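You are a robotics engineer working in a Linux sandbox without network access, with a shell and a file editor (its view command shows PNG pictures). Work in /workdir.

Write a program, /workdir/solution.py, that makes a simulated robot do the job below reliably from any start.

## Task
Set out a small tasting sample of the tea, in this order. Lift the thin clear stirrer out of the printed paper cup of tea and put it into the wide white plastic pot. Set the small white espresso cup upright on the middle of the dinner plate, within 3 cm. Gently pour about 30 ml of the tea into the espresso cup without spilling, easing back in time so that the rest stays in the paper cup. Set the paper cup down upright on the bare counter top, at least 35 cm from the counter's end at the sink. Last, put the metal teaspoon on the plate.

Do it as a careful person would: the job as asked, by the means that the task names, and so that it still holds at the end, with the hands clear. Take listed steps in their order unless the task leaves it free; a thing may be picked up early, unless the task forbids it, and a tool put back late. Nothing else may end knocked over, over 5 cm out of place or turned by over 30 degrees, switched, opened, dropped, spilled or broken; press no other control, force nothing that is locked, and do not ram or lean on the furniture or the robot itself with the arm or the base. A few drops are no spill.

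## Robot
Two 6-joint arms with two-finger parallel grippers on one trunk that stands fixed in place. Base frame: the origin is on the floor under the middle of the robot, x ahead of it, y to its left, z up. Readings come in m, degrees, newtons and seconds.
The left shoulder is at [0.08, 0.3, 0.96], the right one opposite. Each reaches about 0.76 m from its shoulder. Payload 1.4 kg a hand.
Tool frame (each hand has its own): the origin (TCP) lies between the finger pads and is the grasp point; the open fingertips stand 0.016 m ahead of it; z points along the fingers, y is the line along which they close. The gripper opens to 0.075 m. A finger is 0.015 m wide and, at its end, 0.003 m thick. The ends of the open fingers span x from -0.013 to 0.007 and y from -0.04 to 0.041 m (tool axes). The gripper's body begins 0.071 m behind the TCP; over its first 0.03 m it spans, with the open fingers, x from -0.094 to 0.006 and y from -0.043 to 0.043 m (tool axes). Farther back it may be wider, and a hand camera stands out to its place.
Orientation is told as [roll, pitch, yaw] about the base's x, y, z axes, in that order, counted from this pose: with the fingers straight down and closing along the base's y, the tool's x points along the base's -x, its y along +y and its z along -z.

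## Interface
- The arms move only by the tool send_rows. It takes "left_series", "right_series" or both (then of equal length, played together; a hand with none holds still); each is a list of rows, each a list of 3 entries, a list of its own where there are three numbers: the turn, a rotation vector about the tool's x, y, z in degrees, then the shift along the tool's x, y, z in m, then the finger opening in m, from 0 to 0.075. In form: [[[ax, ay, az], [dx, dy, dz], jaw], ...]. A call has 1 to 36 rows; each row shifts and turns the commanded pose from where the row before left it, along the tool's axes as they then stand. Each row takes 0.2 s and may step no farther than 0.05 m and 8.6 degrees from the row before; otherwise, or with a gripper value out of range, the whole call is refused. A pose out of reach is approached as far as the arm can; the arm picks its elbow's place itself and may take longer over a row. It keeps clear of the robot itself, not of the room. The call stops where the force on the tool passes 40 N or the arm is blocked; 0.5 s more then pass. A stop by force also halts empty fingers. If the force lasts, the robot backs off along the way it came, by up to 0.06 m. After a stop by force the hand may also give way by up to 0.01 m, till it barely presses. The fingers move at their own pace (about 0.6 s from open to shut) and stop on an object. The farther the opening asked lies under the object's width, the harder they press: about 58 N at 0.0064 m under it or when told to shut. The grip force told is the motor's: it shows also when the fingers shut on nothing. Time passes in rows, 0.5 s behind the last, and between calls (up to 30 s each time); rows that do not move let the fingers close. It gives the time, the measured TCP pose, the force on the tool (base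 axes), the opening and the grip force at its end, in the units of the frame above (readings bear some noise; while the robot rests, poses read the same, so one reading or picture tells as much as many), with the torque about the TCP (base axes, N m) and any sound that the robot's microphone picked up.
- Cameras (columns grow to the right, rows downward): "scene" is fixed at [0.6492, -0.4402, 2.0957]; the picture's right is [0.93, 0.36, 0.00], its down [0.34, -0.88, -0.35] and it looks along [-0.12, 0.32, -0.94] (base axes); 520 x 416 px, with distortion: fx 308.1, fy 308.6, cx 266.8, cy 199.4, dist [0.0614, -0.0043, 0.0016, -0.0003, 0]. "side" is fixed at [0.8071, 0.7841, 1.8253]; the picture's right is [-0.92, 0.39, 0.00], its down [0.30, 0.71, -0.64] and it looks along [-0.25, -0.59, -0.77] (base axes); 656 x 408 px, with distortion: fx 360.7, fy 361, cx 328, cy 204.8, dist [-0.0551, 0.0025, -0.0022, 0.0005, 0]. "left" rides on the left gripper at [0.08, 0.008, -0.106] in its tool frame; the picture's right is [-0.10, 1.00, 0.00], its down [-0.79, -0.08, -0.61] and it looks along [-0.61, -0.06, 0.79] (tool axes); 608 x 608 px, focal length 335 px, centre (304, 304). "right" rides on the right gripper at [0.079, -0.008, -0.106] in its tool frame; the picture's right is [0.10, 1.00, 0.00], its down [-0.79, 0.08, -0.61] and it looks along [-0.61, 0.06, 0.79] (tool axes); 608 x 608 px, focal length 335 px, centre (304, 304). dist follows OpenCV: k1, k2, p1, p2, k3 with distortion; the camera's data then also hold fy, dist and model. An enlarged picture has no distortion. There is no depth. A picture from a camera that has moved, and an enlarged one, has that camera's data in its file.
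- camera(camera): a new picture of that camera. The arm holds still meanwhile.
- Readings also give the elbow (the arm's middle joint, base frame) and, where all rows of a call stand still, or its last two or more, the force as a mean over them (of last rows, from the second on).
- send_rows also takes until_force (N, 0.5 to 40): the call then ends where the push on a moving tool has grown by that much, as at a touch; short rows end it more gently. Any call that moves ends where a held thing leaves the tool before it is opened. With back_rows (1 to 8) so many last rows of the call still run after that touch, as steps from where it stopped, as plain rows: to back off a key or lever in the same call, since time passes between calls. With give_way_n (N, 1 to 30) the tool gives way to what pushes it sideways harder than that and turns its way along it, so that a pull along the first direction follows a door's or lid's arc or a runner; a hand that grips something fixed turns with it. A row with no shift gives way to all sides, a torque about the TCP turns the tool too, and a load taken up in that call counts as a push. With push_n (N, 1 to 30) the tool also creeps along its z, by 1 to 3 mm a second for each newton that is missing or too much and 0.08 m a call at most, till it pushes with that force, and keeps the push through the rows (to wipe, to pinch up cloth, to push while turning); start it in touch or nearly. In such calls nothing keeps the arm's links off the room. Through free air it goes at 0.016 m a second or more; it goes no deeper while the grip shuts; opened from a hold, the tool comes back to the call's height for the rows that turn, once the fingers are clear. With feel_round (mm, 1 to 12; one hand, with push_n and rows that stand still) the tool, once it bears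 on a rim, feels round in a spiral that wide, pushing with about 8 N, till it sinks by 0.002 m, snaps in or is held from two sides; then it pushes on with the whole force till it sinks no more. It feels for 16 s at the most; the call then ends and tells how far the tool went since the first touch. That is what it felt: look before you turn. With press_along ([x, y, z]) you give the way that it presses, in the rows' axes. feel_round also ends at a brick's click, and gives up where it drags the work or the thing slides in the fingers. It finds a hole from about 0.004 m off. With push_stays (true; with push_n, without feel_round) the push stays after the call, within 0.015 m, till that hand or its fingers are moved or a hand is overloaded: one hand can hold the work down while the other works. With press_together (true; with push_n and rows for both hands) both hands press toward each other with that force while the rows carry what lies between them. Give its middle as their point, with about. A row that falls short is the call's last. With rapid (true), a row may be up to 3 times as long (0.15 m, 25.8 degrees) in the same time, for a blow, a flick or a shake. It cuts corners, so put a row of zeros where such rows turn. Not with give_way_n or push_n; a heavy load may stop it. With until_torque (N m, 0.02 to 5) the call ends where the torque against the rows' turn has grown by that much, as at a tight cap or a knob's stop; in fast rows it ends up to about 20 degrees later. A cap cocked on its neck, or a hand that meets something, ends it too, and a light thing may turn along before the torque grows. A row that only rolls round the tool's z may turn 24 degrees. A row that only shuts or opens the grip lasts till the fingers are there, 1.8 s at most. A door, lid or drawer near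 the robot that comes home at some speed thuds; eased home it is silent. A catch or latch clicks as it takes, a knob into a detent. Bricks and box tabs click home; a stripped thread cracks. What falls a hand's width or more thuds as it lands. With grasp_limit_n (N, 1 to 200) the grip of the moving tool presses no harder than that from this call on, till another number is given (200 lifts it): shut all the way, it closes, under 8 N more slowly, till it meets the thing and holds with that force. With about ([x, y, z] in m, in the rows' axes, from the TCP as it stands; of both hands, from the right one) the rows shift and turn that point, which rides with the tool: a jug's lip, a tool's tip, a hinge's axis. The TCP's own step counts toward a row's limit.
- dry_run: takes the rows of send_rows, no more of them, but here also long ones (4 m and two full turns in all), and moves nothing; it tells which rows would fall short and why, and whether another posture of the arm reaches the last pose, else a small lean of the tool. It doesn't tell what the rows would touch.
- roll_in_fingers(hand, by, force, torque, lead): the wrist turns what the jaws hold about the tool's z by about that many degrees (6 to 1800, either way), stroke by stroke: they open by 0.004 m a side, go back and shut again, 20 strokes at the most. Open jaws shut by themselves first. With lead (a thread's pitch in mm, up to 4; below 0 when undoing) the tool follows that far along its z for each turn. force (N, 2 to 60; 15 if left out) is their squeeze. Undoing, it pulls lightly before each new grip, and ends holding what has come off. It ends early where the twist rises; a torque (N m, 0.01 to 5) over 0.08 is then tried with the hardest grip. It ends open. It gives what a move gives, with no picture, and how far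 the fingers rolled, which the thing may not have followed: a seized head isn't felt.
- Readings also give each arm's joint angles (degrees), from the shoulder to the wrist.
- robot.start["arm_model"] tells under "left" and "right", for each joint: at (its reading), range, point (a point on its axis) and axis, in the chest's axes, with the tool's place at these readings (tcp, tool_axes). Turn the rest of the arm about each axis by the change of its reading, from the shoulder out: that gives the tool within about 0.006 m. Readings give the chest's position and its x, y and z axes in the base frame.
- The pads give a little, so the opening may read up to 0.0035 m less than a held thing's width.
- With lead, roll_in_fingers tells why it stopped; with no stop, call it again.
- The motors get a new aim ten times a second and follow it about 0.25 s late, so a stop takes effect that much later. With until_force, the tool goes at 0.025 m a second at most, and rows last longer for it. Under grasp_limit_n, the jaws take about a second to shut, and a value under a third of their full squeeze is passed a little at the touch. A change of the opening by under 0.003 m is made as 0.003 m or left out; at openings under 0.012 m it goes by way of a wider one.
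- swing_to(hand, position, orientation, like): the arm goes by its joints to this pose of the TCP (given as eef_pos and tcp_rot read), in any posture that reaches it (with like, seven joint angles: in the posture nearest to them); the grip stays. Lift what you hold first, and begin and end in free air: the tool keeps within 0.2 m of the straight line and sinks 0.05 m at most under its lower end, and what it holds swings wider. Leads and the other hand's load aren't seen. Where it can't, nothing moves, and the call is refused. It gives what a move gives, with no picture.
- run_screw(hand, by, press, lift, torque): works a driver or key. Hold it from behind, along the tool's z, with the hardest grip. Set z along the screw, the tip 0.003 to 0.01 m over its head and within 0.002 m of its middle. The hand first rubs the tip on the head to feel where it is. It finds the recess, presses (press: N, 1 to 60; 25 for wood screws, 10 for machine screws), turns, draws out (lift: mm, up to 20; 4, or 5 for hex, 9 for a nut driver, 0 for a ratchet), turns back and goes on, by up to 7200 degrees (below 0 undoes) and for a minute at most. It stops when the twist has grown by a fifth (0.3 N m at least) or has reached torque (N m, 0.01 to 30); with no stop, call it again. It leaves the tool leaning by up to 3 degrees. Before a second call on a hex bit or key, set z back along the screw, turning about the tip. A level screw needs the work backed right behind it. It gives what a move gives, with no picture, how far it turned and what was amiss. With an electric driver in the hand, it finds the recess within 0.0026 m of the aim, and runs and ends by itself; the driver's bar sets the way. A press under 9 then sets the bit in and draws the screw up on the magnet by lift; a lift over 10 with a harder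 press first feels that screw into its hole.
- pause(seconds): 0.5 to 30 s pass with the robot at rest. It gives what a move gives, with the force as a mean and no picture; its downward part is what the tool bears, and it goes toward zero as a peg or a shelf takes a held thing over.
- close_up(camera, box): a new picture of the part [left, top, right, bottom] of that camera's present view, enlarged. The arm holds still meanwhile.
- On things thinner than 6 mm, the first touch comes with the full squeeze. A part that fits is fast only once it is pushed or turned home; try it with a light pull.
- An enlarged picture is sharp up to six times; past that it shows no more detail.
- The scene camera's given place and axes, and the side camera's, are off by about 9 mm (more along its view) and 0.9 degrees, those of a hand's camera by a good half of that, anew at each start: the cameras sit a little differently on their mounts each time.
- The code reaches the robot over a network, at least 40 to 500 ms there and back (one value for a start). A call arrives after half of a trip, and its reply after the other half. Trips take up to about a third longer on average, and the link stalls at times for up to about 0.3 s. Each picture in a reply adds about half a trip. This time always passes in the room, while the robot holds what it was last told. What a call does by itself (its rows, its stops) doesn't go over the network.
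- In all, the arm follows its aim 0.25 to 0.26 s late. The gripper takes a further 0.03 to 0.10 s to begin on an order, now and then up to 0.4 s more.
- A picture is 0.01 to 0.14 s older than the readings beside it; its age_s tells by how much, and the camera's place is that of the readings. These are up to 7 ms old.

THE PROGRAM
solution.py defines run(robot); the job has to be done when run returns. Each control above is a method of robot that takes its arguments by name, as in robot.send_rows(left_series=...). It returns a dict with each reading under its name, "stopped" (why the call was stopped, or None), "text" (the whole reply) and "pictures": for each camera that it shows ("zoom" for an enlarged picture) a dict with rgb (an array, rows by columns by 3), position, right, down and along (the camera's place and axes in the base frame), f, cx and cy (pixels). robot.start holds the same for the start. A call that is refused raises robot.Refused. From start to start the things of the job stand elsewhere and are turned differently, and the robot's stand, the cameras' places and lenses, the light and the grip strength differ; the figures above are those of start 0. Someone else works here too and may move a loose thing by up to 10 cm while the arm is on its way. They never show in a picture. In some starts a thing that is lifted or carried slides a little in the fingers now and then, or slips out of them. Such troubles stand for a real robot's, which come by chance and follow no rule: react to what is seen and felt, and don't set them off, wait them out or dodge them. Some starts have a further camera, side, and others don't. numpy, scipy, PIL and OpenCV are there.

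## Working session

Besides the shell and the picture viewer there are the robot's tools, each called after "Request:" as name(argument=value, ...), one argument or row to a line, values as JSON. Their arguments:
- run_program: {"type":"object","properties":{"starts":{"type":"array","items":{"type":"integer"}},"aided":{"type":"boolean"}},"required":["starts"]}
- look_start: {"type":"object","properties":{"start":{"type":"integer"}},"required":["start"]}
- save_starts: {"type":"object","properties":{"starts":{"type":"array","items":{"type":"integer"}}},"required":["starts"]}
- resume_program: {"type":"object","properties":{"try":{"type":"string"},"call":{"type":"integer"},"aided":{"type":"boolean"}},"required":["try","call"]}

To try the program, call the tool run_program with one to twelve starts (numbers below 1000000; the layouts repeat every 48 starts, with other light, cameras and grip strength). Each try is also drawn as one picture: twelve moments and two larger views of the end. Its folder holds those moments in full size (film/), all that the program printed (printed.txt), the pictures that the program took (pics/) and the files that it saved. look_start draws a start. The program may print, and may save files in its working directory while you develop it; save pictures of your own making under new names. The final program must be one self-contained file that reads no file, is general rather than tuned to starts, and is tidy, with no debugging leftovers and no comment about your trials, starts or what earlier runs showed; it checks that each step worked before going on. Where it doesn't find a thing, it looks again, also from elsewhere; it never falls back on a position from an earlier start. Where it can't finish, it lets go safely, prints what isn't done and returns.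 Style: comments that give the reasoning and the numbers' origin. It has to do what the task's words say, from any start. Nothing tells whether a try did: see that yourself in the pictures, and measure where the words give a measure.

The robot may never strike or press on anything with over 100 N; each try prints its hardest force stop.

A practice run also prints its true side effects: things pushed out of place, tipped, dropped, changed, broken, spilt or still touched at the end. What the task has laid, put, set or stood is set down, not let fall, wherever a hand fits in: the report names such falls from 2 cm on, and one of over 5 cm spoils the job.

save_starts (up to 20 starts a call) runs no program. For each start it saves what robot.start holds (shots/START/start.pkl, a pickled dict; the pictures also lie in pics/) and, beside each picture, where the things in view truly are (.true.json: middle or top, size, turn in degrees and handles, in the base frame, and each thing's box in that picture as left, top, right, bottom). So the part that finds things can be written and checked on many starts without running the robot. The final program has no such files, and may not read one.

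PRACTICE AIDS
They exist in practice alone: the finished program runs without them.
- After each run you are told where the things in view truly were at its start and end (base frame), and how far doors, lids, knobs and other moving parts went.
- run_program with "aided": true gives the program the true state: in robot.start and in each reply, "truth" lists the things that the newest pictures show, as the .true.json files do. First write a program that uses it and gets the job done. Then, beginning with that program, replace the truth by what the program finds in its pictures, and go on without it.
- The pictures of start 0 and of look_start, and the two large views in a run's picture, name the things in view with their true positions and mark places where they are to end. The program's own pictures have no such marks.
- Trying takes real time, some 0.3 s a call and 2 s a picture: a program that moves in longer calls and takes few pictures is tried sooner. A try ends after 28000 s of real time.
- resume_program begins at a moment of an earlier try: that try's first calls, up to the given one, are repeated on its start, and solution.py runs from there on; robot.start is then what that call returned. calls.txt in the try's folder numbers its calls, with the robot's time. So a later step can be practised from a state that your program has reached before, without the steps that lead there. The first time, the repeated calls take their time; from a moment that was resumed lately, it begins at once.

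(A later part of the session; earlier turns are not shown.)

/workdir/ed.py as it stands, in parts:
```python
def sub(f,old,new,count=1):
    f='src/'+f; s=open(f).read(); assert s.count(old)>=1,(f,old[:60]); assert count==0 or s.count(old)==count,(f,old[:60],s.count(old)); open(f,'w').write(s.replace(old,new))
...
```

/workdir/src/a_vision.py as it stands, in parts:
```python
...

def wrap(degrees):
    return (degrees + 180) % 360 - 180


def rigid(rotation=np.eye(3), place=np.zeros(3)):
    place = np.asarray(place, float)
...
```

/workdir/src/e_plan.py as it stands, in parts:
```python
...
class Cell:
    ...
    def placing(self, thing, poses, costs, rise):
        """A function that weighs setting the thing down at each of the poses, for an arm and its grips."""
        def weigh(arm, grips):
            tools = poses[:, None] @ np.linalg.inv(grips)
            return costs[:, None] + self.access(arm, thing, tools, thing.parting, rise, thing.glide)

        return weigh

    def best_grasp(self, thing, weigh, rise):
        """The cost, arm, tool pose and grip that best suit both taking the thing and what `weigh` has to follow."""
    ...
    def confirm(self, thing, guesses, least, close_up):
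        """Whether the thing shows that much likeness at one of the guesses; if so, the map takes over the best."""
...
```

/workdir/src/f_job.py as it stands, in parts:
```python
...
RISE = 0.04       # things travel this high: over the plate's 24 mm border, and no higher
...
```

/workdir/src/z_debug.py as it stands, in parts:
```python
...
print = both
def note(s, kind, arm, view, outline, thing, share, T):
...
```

```bash
cd /workdir; cat src/e_plan.py
```

```text
# ---------------------------------------------------------------------------- the map and the planner

class Cell:
    """The robot, the map of the counter, and ways through it."""

    def __init__(self, robot):
        self.robot, self.readings = robot, robot.start
        self.misreading = Misreading()
        self.arms = [Arm(self, "right"), Arm(self, "left")]
        self.overhead = Overhead(self)
        self.plate, self.pot, self.cup, self.espresso = Plate(), Pot(), PaperCup(), EspressoCup()
        self.spoon, self.stirrer = Spoon(), Stirrer()
        self.front, self.end = 0.0, -9.0   # the counter's edges, once seen
        self.bare = None                   # rows of x, y and the radius of bare counter there

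    def call(self, control, **arguments):
        reply = getattr(self.robot, control)(**arguments)
        if "left_eef_pos" in reply:
            self.readings = reply
        return reply

    def holder(self, thing):
        return next((arm for arm in self.arms if arm.load is thing), None)

    def nearest_arm(self, thing):
        return min(self.arms, key=lambda arm: np.linalg.norm(arm.root - thing.place))

    def standing(self):
        things = self.plate, self.pot, self.cup, self.espresso, self.spoon, self.stirrer
        return [t for t in things if t.pose is not None and not self.holder(t)]

    def landmarks(self):
        return [t for t in self.standing() if t.seen and t not in (self.spoon, self.stirrer)]

    # -- weighing poses

    def in_the_way(self, arm):
        """The other arm's balls, if it has a load; an empty one is parked."""
        return [ball for other in self.arms if other is not arm and other.load is not None
                for ball in other.balls(other.pose, other.jaw, other.grip)]

    def gap(self, arm, balls, skip=None):
        """The least distance of each set of this arm's balls from the counter and what stands or is held over it."""
        x, y, z, r = np.moveaxis(balls, -1, 0)
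        # Past the counter's end come the sink's rim, 5 cm higher, and farther on a pan 15 cm high.
        sink = np.interp(self.end - y, [0.02, 0.05, 0.13, 0.17], [0, 0.06, 0.06, 0.17])
        floor = COUNTER + sink * (x + r > self.front)
        if self.plate.pose is not None:
            floor = np.maximum(floor, self.plate.surface(balls[..., :3], 0.7 * r))
        gaps = z - r - floor + 0.012 * ((r > 0.0015) & (r < 0.005))   # the fingertips may touch down
        posts = [post for t in self.standing() if t is not skip for post in t.posts()]
        posts += [(*ball[:2], ball[3] + 0.03, ball[2] + ball[3] + 0.03) for ball in self.in_the_way(arm)]
        for px, py, radius, top in posts:
            beside = np.maximum(np.hypot(x - px, y - py) - radius, 0)
            gaps = np.minimum(gaps, np.hypot(beside, np.maximum(z - top, 0)) - r)
        return gaps.min(-1)

    def strain(self, arm, tools, opening, skip=None, grips=None, load=None):
        """A cost for each row of tool poses (... x k x 4 x 4): infinite where one is out of reach or
        collides, about 1 where it only just works, near 0 with 25 mm or degrees to spare."""
        joints, slack = arm.solve(tools)
        cost, reached = np.full(slack.shape[:-1], np.inf), slack.min(-1) > 1
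        if reached.any():
            grips = None if grips is None else np.broadcast_to(grips, tools.shape)[reached]
            gap = self.gap(arm, arm.balls(tools[reached], opening, grips, load), skip).min(-1)
            bent = ((joints[reached][..., 4:] - [90, 0]) / 140) ** 2   # a straight wrist errs least
            # Within 5 mm of full stretch, the elbow's friction reads as a force of 25 N and more.
            spare = slack[reached].min(-1)
            cost[reached] = (np.exp(-spare / 12) + 3 * np.exp(-spare / 2.5) + bent.sum(-1).max(-1)
                             + np.where(gap > 0, np.exp(-gap / 0.006), np.inf))
        return cost

    def access(self, arm, thing, tools, opening, rise, glide=0.0):
        """The cost of coming and going at these grasps with open fingers, and of lifting from them."""
        back, up = thing.approach
        ways = [backed(tools, share * back, share * up) for share in (0, 0.5, 1)] + [backed(tools, glide, rise)]
        return self.strain(arm, np.stack(ways, -3), opening, thing)

    def placing(self, thing, poses, costs, rise):
        """A function that weighs setting the thing down at each of the poses, for an arm and its grips."""
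        def weigh(arm, grips):
            tools = poses[:, None] @ np.linalg.inv(grips)
            return costs[:, None] + self.access(arm, thing, tools, thing.parting, rise, thing.glide)

        return weigh

    def best_grasp(self, thing, weigh, rise):
        """The cost, arm, tool pose and grip that best suit both taking the thing and what `weigh` has to follow."""
        tools, grips, costs = thing.grasps()
        best = np.inf, None, None, None
        for arm in self.arms:
            cost = costs + self.access(arm, thing, tools, thing.opening, rise)
            able = np.isfinite(cost)
            if able.any():
                distinct, which = np.unique(grips[able].round(6), axis=0, return_inverse=True)
                cost[able] += weigh(arm, distinct).min(0)[which.ravel()]
                k = cost.argmin()
                best = min(best, (cost[k], arm, tools[k], grips[k]), key=lambda plan: plan[0])
        return best

    def bare_spots(self, room):
        """Places with this much bare counter around them that are clear of the things as they now stand."""
        spots = self.bare[self.bare[:, 2] > room]
        for thing in self.standing():
            reach = 0.07 if thing is self.spoon else thing.radius
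            spots = spots[np.linalg.norm(spots[:, :2] - thing.place[:2], axis=1) > reach + room]
        spots = spots[spots[:, 0] < self.plate.place[0]]   # farther back the tall clutter begins
        return np.c_[spots[:, :2], np.full(len(spots), COUNTER)], 0.5 * np.exp((room - spots[:, 2]) / 0.015)

    def stopovers(self, thing, weigh, rise):
        """Poses on the counter, each with the cost of taking the thing anew there and finishing."""
        spots, crowded = self.bare_spots(0.075 if thing is self.spoon else 0.055)
        near = np.argsort(np.linalg.norm(spots - (thing.place + self.plate.place) / 2, axis=1))[:150:3]
        k, angle = combinations(near, np.arange(0, 360, 15))
        poses, (_, grips, costs) = rigid(about(2, angle), spots[k.astype(int)]), thing.grasps()
        onward = np.full(len(poses), np.inf)
        for arm in self.arms:
            finish = costs + weigh(arm, grips).min(0)
            good = [g for g in np.argsort(finish)[:6] if np.isfinite(finish[g])]
            if good:
                taking = self.placing(thing, poses, crowded[k.astype(int)], rise)(arm, grips[good])
                onward = np.minimum(onward, (taking + finish[good]).min(1))
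        return poses[np.isfinite(onward)], onward[np.isfinite(onward)]

    # -- travelling

    def travel(self, arm, goal):
        """Takes the lowest way to the goal that keeps 25 mm from everything, as far as its ends allow."""
        start, ways = arm.pose, []
        for lift, pull in zip(*combinations([0, 0.025, 0.05, 0.09, 0.14, 0.2, 0.28], [0, 0.06, 0.12])):
            top = min(start[2, 3], goal[2, 3]) + lift
            a, b = (shifted(p, max(top - p[2, 3], 0) * UP - pull * (top > p[2, 3]) * heading(arm.azimuth_of(p[:3, 3])))
                    for p in (start, goal))
            for across in (arm.around, arm.by_joints):
                path = np.concatenate([straight(start, a, 5)[:-1], across(a, b, 24), straight(b, goal, 5)[1:]])
                joints, slack = arm.solve(path)
                if slack.min() < min(2, slack[0], slack[-1]) - 0.01 or np.abs(np.diff(joints, axis=0)).max() > 30:
                    continue
                if isinstance(arm.load, Vessel) and tilt_of(path @ arm.grip).max() > tilt_of(start @ arm.grip) + 12:
                    continue
                gap = self.gap(arm, arm.balls(path, arm.jaw, arm.grip))
                allowed = [gap[k] + 0.25 * shift_between(path, path[k]) for k in (0, -1)]
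                ways.append(((gap - np.minimum(np.minimum(*allowed), 0.025)).min(), path))
            if ways and max(way[0] for way in ways) > -0.004:
                break
        spare, path = max(ways, key=lambda way: min(way[0], -0.004), default=(-1, None))
        if spare < -0.018:
            raise Trouble(f"no clear way for the {arm.side} arm")
        arm.go(path, *((0.12, 25) if isinstance(arm.load, Vessel) else (0.2, 38)))

    def vantage(self, arm, tool, back, up):
        """A pose with room around it, as nearly as can be this far back and up from the tool pose."""
        less, more = combinations([0, 0.02, 0.04, 0.07, 0.1], [-0.03, -0.015, 0, 0.02, 0.04, 0.07])
        poses = backed(tool, (back - less)[:, None], (up + more)[:, None])
        cost = self.strain(arm, poses[:, None], arm.jaw, grips=arm.grip) + 4 * np.hypot(less, more)
        return poses[cost.argmin()]

    def rest(self, arm):
        """Raises an empty hand over the things and swings it out to its side, off the counter."""
        parked = arm.facing(-70.0 * arm.sign, 0.33, COUNTER + 0.23, 65)
        if shift_between(arm.pose, parked) > 0.05:
            if arm.pose[2, 3] < COUNTER + 0.13:
                arm.slide(self.vantage(arm, arm.pose, 0.01, COUNTER + 0.15 - arm.pose[2, 3]), 0.15)
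            arm.jaw = OPEN
            self.travel(arm, parked)

    def step_aside(self, arm, thing):
        """Takes a loaded hand out of the lines in which the scene camera and the other hand see the thing.
        It stays over the counter, in case its load should slip."""
        swing, inward = combinations(np.arange(-50, 51, 5.0), np.arange(-0.04, 0.33, 0.02))
        table = rigid(about(2, swing), arm.root) @ rigid(place=-arm.root)
        poses = table @ shifted(arm.pose, 0.01 * UP - inward[:, None] * heading(arm.azimuth_of(arm.pose[:3, 3])))
        other = next(other for other in self.arms if other is not arm)
        sights = [self.overhead.lens.eye - thing.place] + [other.root + UP - thing.place] * (arm.load is self.cup)
        balls = arm.balls(poses, arm.jaw, arm.grip)
        clear = np.min([np.linalg.norm(np.cross(balls[..., :3] - thing.place, unit(sight)), axis=-1) - balls[..., 3]
                        for sight in sights], axis=(0, 2))
        cost = (self.strain(arm, poses[:, None], arm.jaw, grips=arm.grip) + (poses[:, 0, 3] < self.front + 0.05)
                + 60 * np.maximum(thing.radius + 0.03 - clear, 0) + 2 * shift_between(poses, arm.pose))
        self.travel(arm, poses[cost.argmin()])

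    # -- finding things

    def may_stand(self, thing, place):
        """Whether a place is on the plate or the counter's free front, and not taken by another vessel."""
        if thing is self.plate or not self.plate.seen:
            return True
        distance = {t: np.linalg.norm((place - t.place)[:2]) / t.radius for t in self.landmarks() if t is not thing}
        # The print on the boxes at the back and on the packs to the left can look like a spoon.
        depth, length = (0.37, 0.72) if thing is self.spoon else (0.6, np.inf)
        on_counter = 0.01 < place[0] - self.front < depth and 0.01 < place[1] - self.end < length
        return (distance.pop(self.plate) < 1 or on_counter) and min(distance.values(), default=1) >= 1

    def confirm(self, thing, guesses, least, close_up):
        """Whether the thing shows that much likeness at one of the guesses; if so, the map takes over the best."""
        best = least, None, None
        for guess in guesses:
            if thing is self.plate and self.overhead.correction is None:
                self.overhead.gauge(thing, guess)
            if thing is not self.plate and self.plate.seen:
                guess = rigid(guess[:3, :3], [*guess[:2, 3], self.plate.surface(guess[:3, 3])])
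            picture = close_up(guess[:3, 3] + 0.03 * UP, 2 * thing.radius + 0.06)
            look = *thing.examine(picture, guess), picture
            self.note("examine", None, picture, thing.edges(picture.eye, look[1]), thing, *look[:2])  # DEBUG
            best = max(best, look, key=lambda b: b[0])
            if best[0] > thing.sure:
                break
        if best[1] is None:
            return False
        _, thing.pose, thing.view = best
        if thing is self.espresso:
            thing.pose = rigid(about(2, handle_bearing(thing.view, thing)), thing.place)
        return True

    def found_in(self, chart, thing, close_up):
        """Whether one of the chart's four likeliest places for the thing, or its last, stands up to a close look."""
        guesses = [(score, pose) for score, pose in peaks(chart, thing, 15) if self.may_stand(thing, pose[:3, 3])]
        for score, guess in guesses[:4]: self.note("peak", None, chart, None, thing, score, guess)  # DEBUG
        guesses = [pose for score, pose in guesses[:4] if score > 0.25] + [thing.pose] * (thing.pose is not None)
        return self.confirm(thing, guesses, thing.likely, close_up)

    def search(self, thing):
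        """Looks for the thing all over the counter with the scene camera: in a plain picture, then in enlargements."""
        def found_in(chart):
            return self.found_in(chart, thing, self.overhead.close_up)

        if thing is not self.spoon and found_in(self.overhead.chart()):   # the spoon is too thin for that chart
            return True
        if thing is self.plate or not self.plate.seen:
            return found_in(self.overhead.fine_chart((0.25, -0.8), (0.95, 0.6), 0.002))
        low, high = (self.front - 0.05, self.end - 0.05), (self.plate.place[0] + 0.15, self.end + 0.55)
        farther = (low[0], high[1] - 0.15), (high[0], high[1] + 0.35)
        return any(found_in(self.overhead.fine_chart(*part)) for part in ((low, high), farther))

    def search_by_hand(self, thing):
        """Looks for it through the hands, from lookouts that show about 20 cm of the counter each.
        Known things are masked, for from aslant the plate's border mimics the spoon."""
        known = [carry(t.pose, t.hull) for t in self.landmarks() if t is not self.plate or thing is self.spoon]
        for along, depth in [(along, depth) for along in (0.12, 0.33, 0.54) for depth in (0.05, 0.19, 0.33)]:
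            middle = np.array([self.front + depth, self.end + along, COUNTER])
            arm = self.peer_at(middle, 0.32)
            if arm is None:
                continue
            view = arm.picture()
            arm.sight(view)
            view = arm.past_fingers(view)
            chart = Chart([view.without(*known)], middle - 0.25, middle + 0.25, 0.0011)
            found = arm.calibrated and self.found_in(chart, thing, partial(arm.close_up, view))
            self.rest(arm)
            if found:
                return True
        return False

    def locate(self, things, thorough=True):
        """Brings the map up to date on these things: first where they were, and failing that anywhere."""
        for thing in things:
            thing.seen = thing.pose is not None and self.confirm(thing, [thing.pose], thing.sure, self.overhead.close_up)
        for thing in things:
            thing.seen = thing.seen or self.search(thing)
        for thing in things:
            thing.seen = thing.seen or thorough and self.plate.seen and self.search_by_hand(thing)

    def lookout(self, arm, place, lowest):
        """The cost, arm and tool pose from which the hand's camera best looks down on the place, at about 52 degrees.
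        For a far place the hand has to roll, which brings the camera up from under it."""
        aside, radius, height, pitch, roll = combinations(
            np.arange(-20, 21, 5), np.arange(0.3, 0.76, 0.04), np.arange(lowest, 0.5, 0.04), np.arange(0, 81, 10),
            [-100, -70, 0, 70, 100])
        tools = arm.facing(arm.azimuth_of(place) + aside, radius[:, None], COUNTER + height[:, None], pitch)
        tools = tools @ rigid(about(2, roll))
        back = unit(carry(tools, CAMERA[None])[:, 0] - place)
        right, down, along = CAMERA_AXES @ np.einsum("nji,nj->in", tools[:, :3, :3], -back)
        slope = np.degrees(np.arcsin(back[:, 2]))
        # The picture reaches to 0.9, and its lower half shows the fingers. Farther back the tall clutter begins.
        good = (np.abs(right) < 0.65 * along) & (np.abs(down + 0.35 * along) < 0.3 * along)
        good &= (np.abs(slope - 52) < 11) & (tools[:, 0, 3] < self.front + 0.3)
        for *middle, size in self.in_the_way(arm):
            good &= np.linalg.norm(np.cross(middle - place, back), axis=1) > size + 0.04
        cost = np.full(len(tools), np.inf)
        cost[good] = self.strain(arm, tools[good, None], OPEN) + ((slope[good] - 52) / 12) ** 2 + height[good]
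        return cost.min(), arm, tools[cost.argmin()]

    def peer_at(self, place, lowest):
        """Brings an empty hand to a lookout on the place, at least so high over the counter; that arm, or None."""
        lookouts = [self.lookout(arm, place, lowest) for arm in self.arms if arm.load is None]
        cost, arm, tool = min(lookouts, key=lambda lookout: lookout[0])
        if np.isinf(cost):
            return None
        self.note("lookout", arm, None, None, None, (cost, *tool[:3, 3], np.degrees(np.arcsin(unit(carry(tool, CAMERA[None])[0] - place)[2])), arm.solve(tool)[0][5]), None)  # DEBUG
        self.travel(arm, tool)
        return arm

    def look_into(self, vessel):
        """A close-up of the vessel from aslant, through an empty hand, and the vessel as it lies in it; or None."""
        mouth = vessel.place + (vessel.height - 0.02) * UP
        arm = self.peer_at(mouth, 0.2)
        if arm is None:
            return None
        view, seen, share = arm.picture(), copy.copy(vessel), 0
        if arm.sight(view).fits:
            seen.view = arm.close_up(arm.past_fingers(view), mouth)
            share, seen.pose = vessel.examine(seen.view, vessel.pose)
            self.note("examine", None, seen.view, seen.edges(seen.view.eye), vessel, share, seen.pose)  # DEBUG
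        self.rest(arm)
        return seen if share > vessel.likely else None

    def calibrate(self, arm):
        """The arm's first look: from high up, at all the things. Its readings may be 6 degrees off, the map 3 cm."""
        if arm.calibrated:
            return
        middle = np.mean([t.place for t in self.landmarks()], axis=0)
        for aside, pitch in ((0, 48), (15, 40), (-15, 56)):
            arm.jaw = OPEN
            self.travel(arm, arm.facing(arm.azimuth_of(middle) + aside, 0.36, COUNTER + 0.25, pitch))
            with suppress(Trouble):
                if arm.sight(arm.picture()).fits:
                    return
        raise Trouble(f"the {arm.side} hand's camera does not find the things")
```

```bash
cd /workdir; sed -n 1,270p src/f_job.py
```

```text
# ---------------------------------------------------------------------------- the job
SAMPLE = 30.0     # millilitres
HIGH, LOW = 0.02, 0.011   # of the paper cup's wall over the espresso cup's rim: on the way, and while it pours
PAST = 0.005      # of its lip beyond the espresso cup's axis, which leaves 22 mm to the far rim
RISE = 0.04       # things travel this high: over the plate's 24 mm border, and no higher

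Stage = namedtuple("Stage", "way reading grip")   # of the pour, at its deepest tilt


class Job(Cell):
    """The steps. Each has a test on the map; the first step whose test fails is the next to be
    done, and the map is renewed after every attempt. So a slip or a moved thing just leads to
    another attempt from the state that is then seen."""

    def __init__(self, robot):
        super().__init__(robot)
        self.tea = None          # millilitres in all,
        self.sample = 0.0        # and of them in the espresso cup
        self.unread = False      # whether tea may have flowed since that was read
        self.last_stage = None   # of the pour, while the paper cup stays in the same hand
        self.steps = [
            ("put the stirrer into the pot", lambda: self.stirrer.vessel is self.pot, self.move_stirrer),
            ("set the espresso cup on the plate", self.espresso_is_set, self.move_espresso),
            ("pour the sample", lambda: self.sample > SAMPLE - 4, self.pour),
            ("set the paper cup down", self.cup_is_away, self.move_cup),
            ("put the teaspoon on the plate", lambda: self.on_plate(self.spoon, 0.09), self.move_spoon)]

    def on_plate(self, thing, within):
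        return (thing.seen and self.plate.seen and not self.holder(thing)
                and np.linalg.norm((thing.place - self.plate.place)[:2]) < within)

    def off_centre(self, poses):
        """How far the espresso cup is from the plate's middle: by its axis, or by its middle with the handle."""
        middles = carry(poses, np.array([[0, 0, 0], [0.01, 0, 0]]))
        return np.linalg.norm((middles - self.plate.place)[..., :2], axis=-1).max(-1)

    def espresso_is_set(self):
        return self.on_plate(self.espresso, 0.03) and self.off_centre(self.espresso.pose) < 0.028

    def cup_is_away(self):
        return (self.cup.seen and not self.holder(self.cup) and not self.on_plate(self.cup, 0.14)
                and self.cup.place[1] - self.cup.radius > self.end + 0.35)

    def undone(self):
        return [(name, action) for name, done, action in self.steps if not done()]

    def work(self):
        self.insist("survey the counter", self.first_survey)
        attempts = Counter()
        while self.undone():
            name, action = self.undone()[0]
            attempts[name] += 1
            if attempts[name] > 8:   # a step may need three, and troubles come on top
                raise Trouble(f"eight attempts to {name} have failed")
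            self.attempt(name, action)
            self.insist("look over the counter", self.survey)

    def attempt(self, name, action):
        """Whether the action went through; if not, it says why and makes the hands safe."""
        self.stage = name  # DEBUG
        try:
            action()
            return True
        except Exception as trouble:   # a refused call or a failed fit is no worse than other trouble
            print(f"While trying to {name}: {trouble}.")
            if not isinstance(trouble, Trouble): print("BUG", traceback.format_exc()[-300:])  # DEBUG
        with suppress(Exception):
            self.recover()
        return False

    def insist(self, name, action):
        if not any(self.attempt(name, action) for _ in range(3)):
            raise Trouble(f"three attempts to {name} have failed")

    # -- keeping the map

    def stand_clear(self):
        for arm in self.arms:
            if arm.load is None:
                self.rest(arm)

    def first_survey(self):
        self.stand_clear()
        self.locate([self.plate])
        self.need(self.plate)
        self.front, self.end = counter_edges(self.overhead.chart(), self.plate)
        self.survey()
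        for thing in self.landmarks():   # plans at full stretch need to know the arm
            self.calibrate(self.nearest_arm(thing))

    def survey(self):
        """Clears the scene camera's view and looks at everything; with a load in hand, only at where it is to go."""
        loaded = next((arm for arm in self.arms if arm.load is not None), None)
        self.stand_clear()
        if loaded is not None:
            goals = [self.pot] if loaded.load is self.stirrer else [self.plate, self.espresso]
            goals = [goal for goal in goals if goal is not loaded.load]
            self.step_aside(loaded, goals[0])
            self.locate(goals, thorough=False)
            if not all(goal.seen for goal in goals):
                self.park_load()
                return self.survey()
        else:
            self.locate([self.plate, self.pot, self.cup, self.espresso, self.spoon])
            chart = self.overhead.chart()
            room = bare_room(chart, self.front, self.end)
            self.bare = np.dstack([chart.ground[..., :2], room])[::8, ::8].reshape(-1, 3)
            self.find_stirrer()
        if self.unread and self.espresso.seen:
            self.sample, self.unread = self.contents(self.espresso), False
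        self.note("map", None, None, None, None, None, None)  # DEBUG

    def contents(self, vessel):
        """Millilitres of tea in a standing vessel. A view from aslant tells the level best; the
        scene camera's from above also shows a little tea on the floor."""
        for seen in filter(None, (self.look_into(vessel), vessel)):
            level = tea_level(seen.view, seen)
            self.note("level", None, seen.view, level and placed(circle(seen.inside(level), level, 60), rigid(place=seen.place)), seen, (level or 0, level and vessel.holds(level) or 0, seen is vessel), None)  # DEBUG
            if level and seen is not vessel: self.note("overhead level", None, None, None, None, vessel.holds(tea_level(vessel.view, vessel) or 0.003), None)  # DEBUG
            if level:
                return vessel.holds(level)
        return 0.0

    def find_stirrer(self):
        """In the paper cup or the pot, else on the counter, else in those two as a hand sees them from aslant."""
        vessels = [vessel for vessel in (self.cup, self.pot) if vessel.seen]
        self.stirrer = (self.stirrer_in({vessel: vessel for vessel in vessels}) or self.stirrer_on_counter()
                        or self.stirrer_in({vessel: self.look_into(vessel) for vessel in vessels}) or Stirrer())

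    def stirrer_in(self, looks):
        """Over 15 mm of it have to show, twice what a seam or a glint can mimic.
        Once it has been seen in the pot, it stays there."""
        best, found = 15.0, None
        for vessel, seen in looks.items():
            pose, match = leaning_stirrer(seen.view, seen) if seen else (None, 0)
            if seen: self.note("stirrer", None, seen.view, (carry(pose, Stirrer.hull), None), vessel, match, pose)  # DEBUG
            if match > best or seen and self.stirrer.vessel is vessel is self.pot:
                best, found = match, Stirrer(shifted(pose, vessel.place - seen.place), vessel)
        return found

    def stirrer_on_counter(self):
        """Of its 115 mm the vessels may hide half, while a row of crumbs can mimic a third.
        The counter's edges gleam like it and are left out."""
        chart = self.overhead.fine_chart((self.front, self.end), (self.front + 0.5, self.end + 0.55))
        chart = chart.without(*[carry(t.pose, t.hull) for t in self.standing() if t is not self.stirrer])
        pose, match = lying_stirrer(chart, self.front + 0.01, self.end + 0.01)
        self.note("stirrer", None, chart, (carry(pose, FallenStirrer.hull), None), self.stirrer, match, pose)  # DEBUG
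        return FallenStirrer(pose) if match > 45 else None

    @staticmethod
    def need(*things):
        for thing in things:
            if not thing.seen:
                raise Trouble(f"the {thing.name} is nowhere to be seen")

    def aim(self, arm, *things):
        """Looks through the hand: at the grip, at the thing that the hand is to meet, and at what stands next to it."""
        for last_look in (False, True):
            view = arm.picture()
            if isinstance(arm.load, Vessel):
                arm.check_grip(view)
            fits, shares = arm.sight(view, things[0]) if things else (True, {})
            moved = [t for t in things if t in shares and (shares[t] < 0.2 or t is things[0] and not fits)]
            if not moved:
                return
            if last_look:
                raise Trouble(f"the {moved[0].name} is no longer where it was")
            self.misreading.widen()
            self.call("pause", seconds=0.6)   # a stretched arm may still have been swaying

    # -- taking and setting down

    def take(self, thing, arm, grasp, grip, rise):
        """Looks from above, from close by and from the grasp itself, for the thing may be moved meanwhile."""
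        if arm is None:
            raise Trouble(f"neither arm can reach the {thing.name} and take it on")
        landmark = thing.vessel or thing
        self.calibrate(arm)
        arm.jaw, ready = thing.opening, backed(grasp, *thing.approach)
        self.travel(arm, self.vantage(arm, ready, 0.04, 0.03 if thing.vessel else 0.06))
        self.aim(arm, landmark)
        arm.slide(ready)
        arm.exit = thing.approach
        if isinstance(thing, Flat):   # from so close, reflections may drown most edges; the first look then has to do
            if arm.sight(arm.picture(), thing).shares.get(thing, 1) < 0.12:
                raise Trouble(f"the {thing.name} is no longer where it was")
            arm.settle(ready, 0.004, 2)
            arm.touch_down(grasp)
        else:
            self.aim(arm, landmark)
            arm.settle(ready, 0.005, 1)
            arm.slide(grasp, 0.06)
            self.aim(arm, landmark)
            arm.settle(grasp, 0.0025, 2)
        arm.set_jaw(thing.shut, grasp_limit_n=thing.squeeze)
        # The thing stays as it stood, but for being centred between the pads.
        arm.load, arm.grip = thing, np.linalg.inv(arm.pose) @ grasp @ grip
        arm.grip[1, 3] = grip[1, 3]
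        if not arm.holding():
            raise Trouble(f"the fingers have missed the {thing.name}")
        arm.slide(shifted(arm.pose, rise * UP), 0.06)
        arm.exit = None
        if isinstance(thing, Vessel):
            taken = arm.grip
            self.aim(arm)
            if shift_between(np.linalg.inv(taken), np.linalg.inv(arm.grip)) > 0.012:   # nearly a pad's width
                self.put(arm, (grasp @ grip)[None], np.zeros(1), rise)
                raise Trouble(f"the {thing.name} has slid too far in the fingers and is set back")

    def put(self, arm, poses, costs, rise, *landmarks):
        """Sets the load down at the best of the poses, feeling for the surface, and lets go."""
        thing = arm.load

        def best_tool():
            grips, awry = thing.landings(arm.grip)
            cost = self.placing(thing, poses, costs, rise)(arm, grips) + awry
            if not np.isfinite(cost).any():
                raise Trouble(f"the {thing.name} cannot be set down as it is held")
            pose, grip = np.unravel_index(cost.argmin(), cost.shape)
            return poses[pose] @ np.linalg.inv(grips[grip])

        if landmarks:
            self.travel(arm, self.vantage(arm, best_tool(), 0.12 if thing is self.stirrer else 0.07, rise + 0.01))
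            self.aim(arm, *landmarks)
        self.travel(arm, backed(best_tool(), thing.glide, rise))
        if thing is not self.stirrer:   # from over the pot, the camera looks past it
            self.aim(arm, *landmarks)
        tool = best_tool()
        arm.settle(backed(tool, thing.glide, rise), 0.005, 2)
        if thing is self.stirrer:   # too light to be felt
            arm.slide(tool, 0.06)
            arm.settle(tool, 0.003, 2)
        else:
            arm.touch_down(tool)
        held = arm.pose @ arm.grip
        thing.pose = held if thing is self.stirrer else rigid(about(2, bearing(held[:3, 0])), held[:3, 3])
        arm.exit = thing.approach
        self.release(arm)

    def release(self, arm):
        if arm.load is not None:
            opening, arm.load, arm.grip = arm.load.parting, None, None
            arm.set_jaw(opening)
        if arm.exit:
            way, arm.exit = arm.exit, None
            arm.slide(backed(arm.pose, *way), 0.06)

    def recover(self):
        """After trouble, a hand that still feels its load rights and lifts it; an empty one opens and backs out."""
        for arm in self.arms:
            if arm.load is None or not arm.holding():
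                self.release(arm)
            else:
                arm.exit, held = None, arm.pose @ arm.grip
                if isinstance(arm.load, Vessel):
                    held = rigid(Rotation.align_vectors(UP, held[:3, 2])[0].as_matrix() @ held[:3, :3], held[:3, 3])
                arm.slide(shifted(held, 0.03 * UP) @ np.linalg.inv(arm.grip), 0.05)

    def park_load(self, keep=None):
        """Sets down on bare counter whatever a hand holds, other than `keep`."""
        for arm in [arm for arm in self.arms if arm.load not in (None, keep)]:
            if arm.load is self.stirrer:
                self.put(arm, *self.stirrer_poses(), self.pot.height + 0.012)
            elif arm.load is self.cup:
                self.put(arm, *self.cup_poses(arm), RISE)
            else:
                spots, crowded = self.bare_spots(0.06)
                k, angle = combinations(np.arange(0, len(spots), 3), np.arange(0, 360, 20))
```

```bash
cd /workdir; sed -n 270,470p src/f_job.py; cat build.py; cat ed.py
```

```text
                k, angle = combinations(np.arange(0, len(spots), 3), np.arange(0, 360, 20))
                self.put(arm, rigid(about(2, angle), spots[k.astype(int)]), crowded[k.astype(int)], RISE)

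    def move(self, thing, poses, costs, *landmarks):
        """Takes a thing from the counter to one of the poses. Where no one grasp suits both ends,
        it is set down halfway, to be taken anew in the next attempt."""
        self.need(thing, *landmarks)
        self.park_load(keep=thing)
        weigh, arm = self.placing(thing, poses, costs, RISE), self.holder(thing)
        if arm is None:
            cost, *plan = self.best_grasp(thing, weigh, RISE)
            if cost > 2.5:
                halfway = self.stopovers(thing, weigh, RISE)
                if len(halfway[0]):
                    detour, *first_leg = self.best_grasp(thing, self.placing(thing, *halfway, RISE), RISE)
                    if detour < cost + 0.5:
                        plan, (poses, costs), landmarks = first_leg, halfway, ()
            self.note("plan", plan[0], None, None, thing, cost, plan[1])  # DEBUG
            self.take(thing, *plan, RISE)
        elif not np.isfinite(weigh(arm, thing.landings(arm.grip)[0])).any():
            self.park_load()
            return
        self.put(self.holder(thing), poses, costs, RISE, *landmarks)

    # -- the five steps

    def stirrer_poses(self):
        """Its foot 4 mm over the pot's floor and off to one side, slanting, so that it has little way to the rim."""
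        lean, slant, spin = combinations(np.arange(0, 360, 15), [25, 35, 45], np.arange(-120, 121, 15))
        foot = self.pot.place + (self.pot.floor + 0.004) * UP - 0.018 * heading(lean)
        poses = rigid(about(2, lean) @ about(1, slant) @ about(2, spin), foot) @ self.stirrer.from_feet[:, None]
        return np.concatenate(poses), np.tile((45 - slant) / 80, len(poses))

    def move_stirrer(self):
        self.need(self.pot, self.stirrer)
        self.park_load(keep=self.stirrer)
        poses, over_pot = self.stirrer_poses(), self.pot.height + 0.012
        if not self.holder(self.stirrer):
            rise = self.cup.height + 0.012 if self.stirrer.vessel else RISE
            cost, *plan = self.best_grasp(self.stirrer, self.placing(self.stirrer, *poses, over_pot), rise)
            self.note("plan", plan[0], None, None, self.stirrer, cost, plan[1])  # DEBUG
            self.take(self.stirrer, *plan, rise)
        self.put(self.holder(self.stirrer), *poses, over_pot, self.pot)

    def move_espresso(self):
        """To the plate's middle. Beyond 675 mm from the shoulder the pouring arm has little play
        left, so on such a plate it stands 15 mm short, at need 20."""
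        to_arm = (self.nearest_arm(self.plate).root - self.plate.place) * [1, 1, 0]
        angle, short = combinations(np.arange(0, 360, 6), [0, 0.005, 0.01, 0.015, 0.02])
        poses = rigid(about(2, angle), self.plate.place + self.plate.floor * UP + short[:, None] * unit(to_arm))
        off = self.off_centre(poses)
        costs = 40 * np.abs(short - np.clip(np.linalg.norm(to_arm) - 0.675, 0, 0.015)) + 100 * np.maximum(off - 0.02, 0)
        self.move(self.espresso, poses[off < 0.0255], costs[off < 0.0255], self.plate)

    def pouring(self, tilt, toward, lip, clearance):
        """The paper cup's pose when tilted that way, over the point of its rim that lies `lip` degrees from its x.

        A full stream flies 15 mm ahead, but a thin one clings to the wall and leaves it slanting
        backward. So from 45 degrees on the lip is a little past the espresso cup's axis, and just so
        high that the wall clears the near rim. Upright, the cup waits 54 mm short of that axis at
        travelling height, where the two cups are clear of each other.
        """
        cup, tilt = self.cup, np.asarray(tilt, float)
        taper = np.degrees(np.arctan2(*(cup.profile[1] - cup.profile[0])))
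        drop = (self.espresso.radius + PAST) / np.tan(np.radians(np.maximum(tilt, 45) + taper))
        low, waiting = self.espresso.height + clearance + drop, np.clip(1 - tilt / 45, 0, 1)
        height, past = low + waiting * (RISE + cup.height - self.plate.floor - low), PAST - (PAST + 0.054) * waiting
        axes = about(2, toward) @ about(1, tilt) @ about(2, -lip)
        spout = self.espresso.place + height[..., None] * UP + past[..., None] * heading(toward)
        return rigid(axes, spout - (axes @ (cup.radius * heading(lip) + cup.height * UP)[..., None])[..., 0])

    def pour(self):
        """One stage of the pour: tilts to an angle and eases back at once, for a stream that
        is left to die down runs along the wall and drips off the paper cup's foot.

        A degree is worth 4 ml, and the tilt may be told up to 2 degrees wrong. So the first stage aims
        short, the survey reads what it gave, and the next goes on from the same angle of the hand.
        """
        cup = self.cup
        self.need(self.plate, self.espresso, cup)
        self.park_load(keep=cup)
        if not self.holder(cup):
            # Unseen, take it for well filled: then the stages can only fall short.
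            self.tea, self.last_stage = (self.contents(cup) or cup.holds(0.7 * cup.height)) + self.sample, None

        def tilt_for(sample):
            return cup.tilt_that_leaves(max(self.tea - sample, 5))

        onset, final = tilt_for(self.sample), tilt_for(SAMPLE)
        # The stream misses the lower finger by 20 mm at 65 degrees from straight ahead; nearer
        # the front needs steeper fingers, which reach less far.
        toward, lip = combinations(np.arange(0, 360, 7.5), np.outer([1, -1], [55, 60, 65, 70, 75, 80]).ravel())
        poses = self.pouring(np.array([0, onset / 2, onset - 9, final + 2]), toward[:, None], lip[:, None],
                             np.array([HIGH, HIGH, HIGH, LOW]))

        def weigh(arm, grips):
            tools = poses[:, None] @ np.linalg.inv(grips)[:, None]
            return self.strain(arm, tools, cup.shut, cup, grips[:, None], cup) + ((np.abs(lip[:, None]) - 55) / 28) ** 2

        if not self.holder(cup):
            cost, *plan = self.best_grasp(cup, weigh, RISE)
            self.note("plan", plan[0], None, None, cup, cost, plan[1])  # DEBUG
            self.take(cup, *plan, RISE)
        arm = self.holder(cup)
        cost = weigh(arm, arm.grip[None])[:, 0]
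        if not np.isfinite(cost).any():
            self.park_load()
            raise Trouble("the paper cup cannot be tilted as it is held")
        if self.last_stage and not np.isfinite(cost[self.last_stage.way]):
            self.last_stage = None
        way = self.last_stage.way if self.last_stage else cost.argmin()

        def tools(tilts, clearance):
            return self.pouring(tilts, toward[way], lip[way], clearance) @ np.linalg.inv(arm.grip)

        def tip(to, clearance, spin):
            tilts = np.linspace(tilt_of(arm.pose @ arm.grip), to, 6)[1:]
            arm.go(np.concatenate([arm.pose[None], tools(tilts, clearance)]), 0.08, spin, keep_lag=clearance == LOW)

        self.note("pour", arm, None, None, cup, (self.tea, onset, final, toward[way], lip[way], cost.min(), arm.solve(tools([0, onset / 2, onset - 7, final + 2], LOW))[1].min(), 1000 * np.linalg.norm((self.plate.place - arm.root)[:2]), 1000 * np.linalg.norm((self.espresso.place - self.plate.place)[:2])), None)  # DEBUG
        self.travel(arm, tools(0, HIGH))
        self.aim(arm, self.plate, self.espresso)
        try:
            tip(onset - 9, HIGH, 14)
            self.aim(arm, self.plate, self.espresso)
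            tip(onset - 5, LOW, 8)
            # The flow trails the tilt by about 0.6 degrees. With 55 % of the sample
            # as the aim, 2 degrees too many still leave it short.
            error, wanted = 0.6, self.sample + 0.55 * (SAMPLE - self.sample)
            if self.last_stage:
                # What the last stage's deepest tilt truly gave tells how far off the tilts are.
                _, reading, grip = self.last_stage
                has_slid = turn_between(grip, arm.grip) > 3   # less is the measurement's scatter
                error = tilt_of(arm.from_readings(reading) @ (grip if has_slid else arm.grip)) - onset
                wanted = SAMPLE if self.sample > 3 else wanted   # with no flow yet, the error may be larger still
            self.unread = True
            tip(tilt_for(wanted) + error, LOW, 10)
            self.last_stage = Stage(way, arm.reading(), arm.grip)
            self.note("tilt", arm, None, None, cup, (wanted, error, tilt_for(wanted) + error, tilt_of(arm.pose @ arm.grip)), None)  # DEBUG
        finally:
            if arm.holding():
                tip(min(tilt_of(arm.pose @ arm.grip), onset - 10), HIGH - 0.005, 20)
                tip(0, HIGH, 18)

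    def cup_poses(self, arm):
        """On bare counter with its whole rim 40 cm from the end, out of the way of the spoon's trip."""
        spots, crowded = self.bare_spots(0.045)
        far = spots[:, 1] - self.cup.radius > self.end + 0.39
        spots, costs = spots[far], crowded[far] + np.linalg.norm(spots[far] - arm.pose[:3, 3], axis=1)
        lane = self.plate.place - np.arange(0.1, 0.35, 0.05)[:, None] * heading(arm.azimuth_of(self.plate.place))
        lane = np.vstack([lane] + [self.spoon.place] * self.spoon.seen)
        costs += 8 * np.maximum(0.16 - np.linalg.norm(spots[:, None] - lane, axis=-1).min(1), 0)
        k, aside = combinations(np.arange(len(spots)), [-25, 0, 25])
        k = k.astype(int)
        return rigid(about(2, arm.azimuth_of(spots[k]) + aside), spots[k]), costs[k]

    def move_cup(self):
        self.need(self.cup)
        self.park_load(keep=self.cup)
        if not self.holder(self.cup):
            def weigh(arm, grips):
                return self.placing(self.cup, *self.cup_poses(arm), RISE)(arm, grips)

            self.take(self.cup, *self.best_grasp(self.cup, weigh, RISE)[1:], RISE)
        self.park_load()

    def move_spoon(self):
        """Beside the espresso cup, wholly inside the plate's edge, with its ends on the slope of the border."""
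        angle, beside, along = combinations(np.arange(0, 360, 7.5), [-0.07, -0.062, -0.055, 0.055, 0.062, 0.07],
                                            [-0.028, -0.014, 0, 0.014, 0.028])
        poses = rigid(about(2, angle), self.plate.place) @ rigid(place=np.c_[along, beside, 0 * angle])
        hulls = carry(poses, self.spoon.hull)
        poses = shifted(poses, (self.plate.surface(hulls) - hulls[..., 2]).max(1)[:, None] * UP)
        out = np.linalg.norm((hulls - self.plate.place)[..., :2], axis=-1).max(1)
        posts = np.array(self.espresso.posts())
        gap = (np.linalg.norm(hulls[:, :, None, :2] - posts[:, :2], axis=-1) - posts[:, 2]).min((1, 2))
        fits = (gap > 0.008) & (out < self.plate.radius - 0.005)
        costs = np.exp(-gap / 0.008) + 15 * (out - 0.09)
        self.move(self.spoon, poses[fits], costs[fits], self.plate, self.espresso)


def run(robot):
    job = Job(robot)
    try:
        job.work()
    except Trouble as trouble:
        print(f"Giving up: {trouble}.")
        for wind_up in (job.recover, job.park_load, job.stand_clear):
            job.attempt("let go safely", wind_up)
    for name, _ in job.undone():
        print(f"Not done: {name}.")
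    if not job.undone():
        print(f"All done; the sample reads {job.sample:.0f} ml.")
import glob,sys
final=len(sys.argv)>1 and sys.argv[1]=='final'
s=''.join(open(f).read() for f in sorted(glob.glob('src/[a-g]_*.py')))
if final: s=''.join(l for l in s.splitlines(True) if '# DEBUG' not in l)
else: s+=open('src/z_debug.py').read()
open('solution.py','w').write(s); print(len(s.splitlines()),'lines')
def sub(f,old,new,count=1):
    f='src/'+f; s=open(f).read(); assert s.count(old)>=1,(f,old[:60]); assert count==0 or s.count(old)==count,(f,old[:60],s.count(old)); open(f,'w').write(s.replace(old,new))
def between(f,a,b,new):
    f='src/'+f; s=open(f).read(); i=s.index(a); j=s.index(b,i) if b else len(s); open(f,'w').write(s[:i]+new+s[j:])
```

```bash
cd /workdir; grep -n "wrap" src/*.py dry.py fake.py pl.py | head; python - <<'E'
from ed import *
sub('a_vision.py','''def wrap(degrees):
    return (degrees + 180) % 360 - 180


''','')
sub('e_plan.py','''            thing.seen = thing.pose is not None and self.confirm(thing, [thing.pose], thing.sure, self.overhead.close_up)
''','''            last_place = [thing.pose] * (thing.pose is not None)
            thing.seen = self.confirm(thing, last_place, thing.sure, self.overhead.close_up)
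''')
sub('f_job.py','''            cost, *plan = self.best_grasp(self.stirrer, self.placing(self.stirrer, *poses, over_pot), rise)
            self.note("plan", plan[0], None, None, self.stirrer, cost, plan[1])  # DEBUG
''','''            _, *plan = self.best_grasp(self.stirrer, self.placing(self.stirrer, *poses, over_pot), rise)
            self.note("plan", plan[0], None, None, self.stirrer, _, plan[1])  # DEBUG
''')
sub('f_job.py','''            cost, *plan = self.best_grasp(cup, weigh, RISE)
            self.note("plan", plan[0], None, None, cup, cost, plan[1])  # DEBUG
''','''            _, *plan = self.best_grasp(cup, weigh, RISE)
            self.note("plan", plan[0], None, None, cup, _, plan[1])  # DEBUG
''')
E
python build.py && time python dry.py 0 4 29 2>&1 | tail -30
```

```text
src/a_vision.py:63:def wrap(degrees):
2069 lines
     plan stirrer right 0.51 az -38.0 pitch 35.0
     plan espresso cup right 0.36 az -31.0 pitch 37.0
     28 lookout [  0.45   0.5   -0.43   1.05  50.97 -65.04]
     plan paper cup right 0.89 az -22.0 pitch 30.0
     36 pour [ 70.    57.62  65.75  90.    65.     0.81  21.73 662.21   0.01]
     44 lookout [  1.14   0.5   -0.14   1.21  48.33 -98.16]
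     46 pour [ 70.    62.14  65.75  90.    65.     0.8   22.25 662.21   0.01]
     53 lookout [  1.14   0.5   -0.14   1.21  48.33 -98.16]
     plan teaspoon right 0.65 az -30.0 pitch 45.0
4 ok | sim 252 s, 88 calls, cpu 7 s
     plan stirrer right 1.22 az -8.0 pitch 20.0
     plan espresso cup left 1.16 az -60.0 pitch 28.0
     31 lookout [ 0.46  0.65 -0.1   1.05 50.47 67.55]
     plan paper cup left 2.58 az -38.0 pitch 25.0
     39 pour [ 70.    57.62  65.75  75.    80.     1.69  13.68 717.6   10.  ]
     47 lookout [ 1.13  0.6   0.01  1.21 48.42 98.16]
     49 pour [ 70.    62.14  65.75  75.    80.     1.66  14.19 717.6   10.  ]
     56 lookout [ 1.13  0.6   0.01  1.21 48.42 98.16]
     plan teaspoon right inf az 59.0 pitch 60.0
     plan teaspoon left 1.39 az -15.0 pitch 40.0
29 ok | sim 207 s, 75 calls, cpu 7 s
     plan stirrer right 0.38 az -38.0 pitch 35.0
     plan espresso cup right 0.2 az 6.0 pitch 37.0
     29 lookout [  0.44   0.51  -0.39   1.05  52.64 -65.04]
     plan paper cup right 0.99 az -15.0 pitch 30.0
     37 pour [ 70.    57.62  65.75  97.5   65.     0.9   17.81 666.1    0.  ]
     45 lookout [  0.92   0.57  -0.12   1.09  50.91 -97.58]
     47 pour [ 70.    62.14  65.75  97.5   65.     0.88  18.21 666.1    0.  ]
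     54 lookout [  0.92   0.57  -0.12   1.09  50.91 -97.58]
     plan teaspoon right 0.98 az 21.0 pitch 45.0
real	0m21.493s
user	0m20.900s
sys	0m0.652s
```

```bash
cd /workdir; python build.py final && python -c "import solution; print('ok')"; awk 'length>120{print FILENAME": "FNR": "length}' solution.py; grep -n "note(\|DEBUG\|traceback\|self.stage\|open(" solution.py; cp -r src src_bak_045
```

```text
1977 lines
ok
```

Request:
run_program(
  starts=[250,259],
)

```text
start 250: the program ran to its end; ended at 280 s after 166 calls; force stops 0; side effects: none; picture: runs/045_start250/film.png
truly, at the start (base frame, m): deli pot middle [0.712, -0.535, 0.881], turned -131.0 degrees; espresso cup middle [0.386, -0.253, 0.878], turned -18.0 degrees; dinner plate middle [0.709, -0.224, 0.862], turned -85.0 degrees; paper cup middle [0.55, -0.498, 0.894], turned -90.0 degrees; cooled counter top top [0.71, 0.55, 0.85], turned -90.0 degrees; teaspoon middle [0.398, -0.554, 0.857], turned -30.0 degrees; ham pack middle [0.43, 0.15, 0.855], turned -90.0 degrees; cooled counter defrost button middle [0.322, -0.541, 0.678], slid to -0.0 (shut 0.0, open 0.004); cooled counter standby button middle [0.322, -0.541, 0.663], slid to -0.0 (shut 0.0, open 0.004); mince portion middle [0.66, 0.27, 0.889], turned 56.0 degrees; mince portion middle [0.66, 0.37, 0.889], turned 67.0 degrees; mince portion middle [0.66, 0.47, 0.889], turned -174.0 degrees; prep board middle [0.71, 0.37, 0.859], turned -88.0 degrees; mince portion middle [0.76, 0.37, 0.889], turned -101.0 degrees; mince portion middle [0.76, 0.47, 0.889], turned 175.0 degrees
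truly, at the end (base frame, m): drink stirrer middle [0.709, -0.548, 0.891], turned 160.0 degrees; deli pot middle [0.712, -0.535, 0.881], turned -131.0 degrees; espresso cup middle [0.718, -0.227, 0.883], turned -10.0 degrees; dinner plate middle [0.709, -0.224, 0.862], turned -85.0 degrees; paper cup middle [0.522, -0.079, 0.894], turned -47.0 degrees; cooled counter top top [0.71, 0.55, 0.85], turned -90.0 degrees; teaspoon middle [0.684, -0.169, 0.872], turned 30.0 degrees
truly, parts that move: cooled counter defrost button slides from 0 (shut) to 4 (open) mm: -0 at the start, -0 to -0 on the way, -0 at the end; cooled counter standby button slides from 0 (shut) to 4 (open) mm: -0 at the start, -0 to -0 on the way, -0 at the end; burger press ram slides from 0 (shut) to 97 (open) mm: -0 at the start, -0 to -0 on the way, -0 at the end; burger press lever turns from 0 (shut) to 92 (open) degrees: -0 at the start, -0 to -0 on the way, -0 at the end
All done; the sample reads 32 ml.

start 259: the program ran to its end; ended at 408 s after 221 calls; force stops 0; side effects: none; picture: runs/045_start259/film.png
truly, at the start (base frame, m): drink stirrer middle [0.609, -0.055, 0.907], turned -92.0 degrees; deli pot middle [0.792, -0.178, 0.881], turned 83.0 degrees; espresso cup middle [0.482, 0.146, 0.878], turned -148.0 degrees; dinner plate middle [0.739, 0.239, 0.862], turned -32.0 degrees; paper cup middle [0.6, -0.048, 0.894], turned -90.0 degrees; cooled counter top top [0.76, 1.0, 0.85], turned -90.0 degrees; teaspoon middle [0.484, -0.131, 0.857], turned -131.0 degrees; cooled counter defrost button middle [0.372, -0.091, 0.678], slid to -0.0 (shut 0.0, open 0.004); cooled counter standby button middle [0.372, -0.091, 0.663], slid to -0.0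 (shut 0.0, open 0.004); ham pack middle [0.48, 0.6, 0.855], turned -90.0 degrees; deep steel pan middle [0.642, -0.468, 0.94], turned -1.0 degrees
truly, at the end (base frame, m): drink stirrer middle [0.783, -0.166, 0.893], turned -74.0 degrees; deli pot middle [0.792, -0.178, 0.881], turned 83.0 degrees; espresso cup middle [0.72, 0.238, 0.883], turned -167.0 degrees; dinner plate middle [0.739, 0.239, 0.862], turned -32.0 degrees; paper cup middle [0.637, 0.411, 0.894], turned -49.0 degrees; cooled counter top top [0.76, 1.0, 0.85], turned -90.0 degrees; teaspoon middle [0.719, 0.3, 0.873], turned -170.0 degrees; ham pack middle [0.48, 0.6, 0.855], turned -90.0 degrees
truly, parts that move: cooled counter defrost button slides from 0 (shut) to 4 (open) mm: -0 at the start, -0 to -0 on the way, -0 at the end; cooled counter standby button slides from 0 (shut) to 4 (open) mm: -0 at the start, -0 to -0 on the way, -0 at the end; burger press ram slides from 0 (shut) to 97 (open) mm: -0 at the start, -0 to -0 on the way, -0 at the end; burger press lever turns from 0 (shut) to 92 (open) degrees: -0 at the start, -0 to -0 on the way, -0 at the end
While trying to put the teaspoon on the plate: the teaspoon has slipped out of the fingers.
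While trying to put the teaspoon on the plate: the teaspoon has slipped out of the fingers.
All done; the sample reads 31 ml.
```

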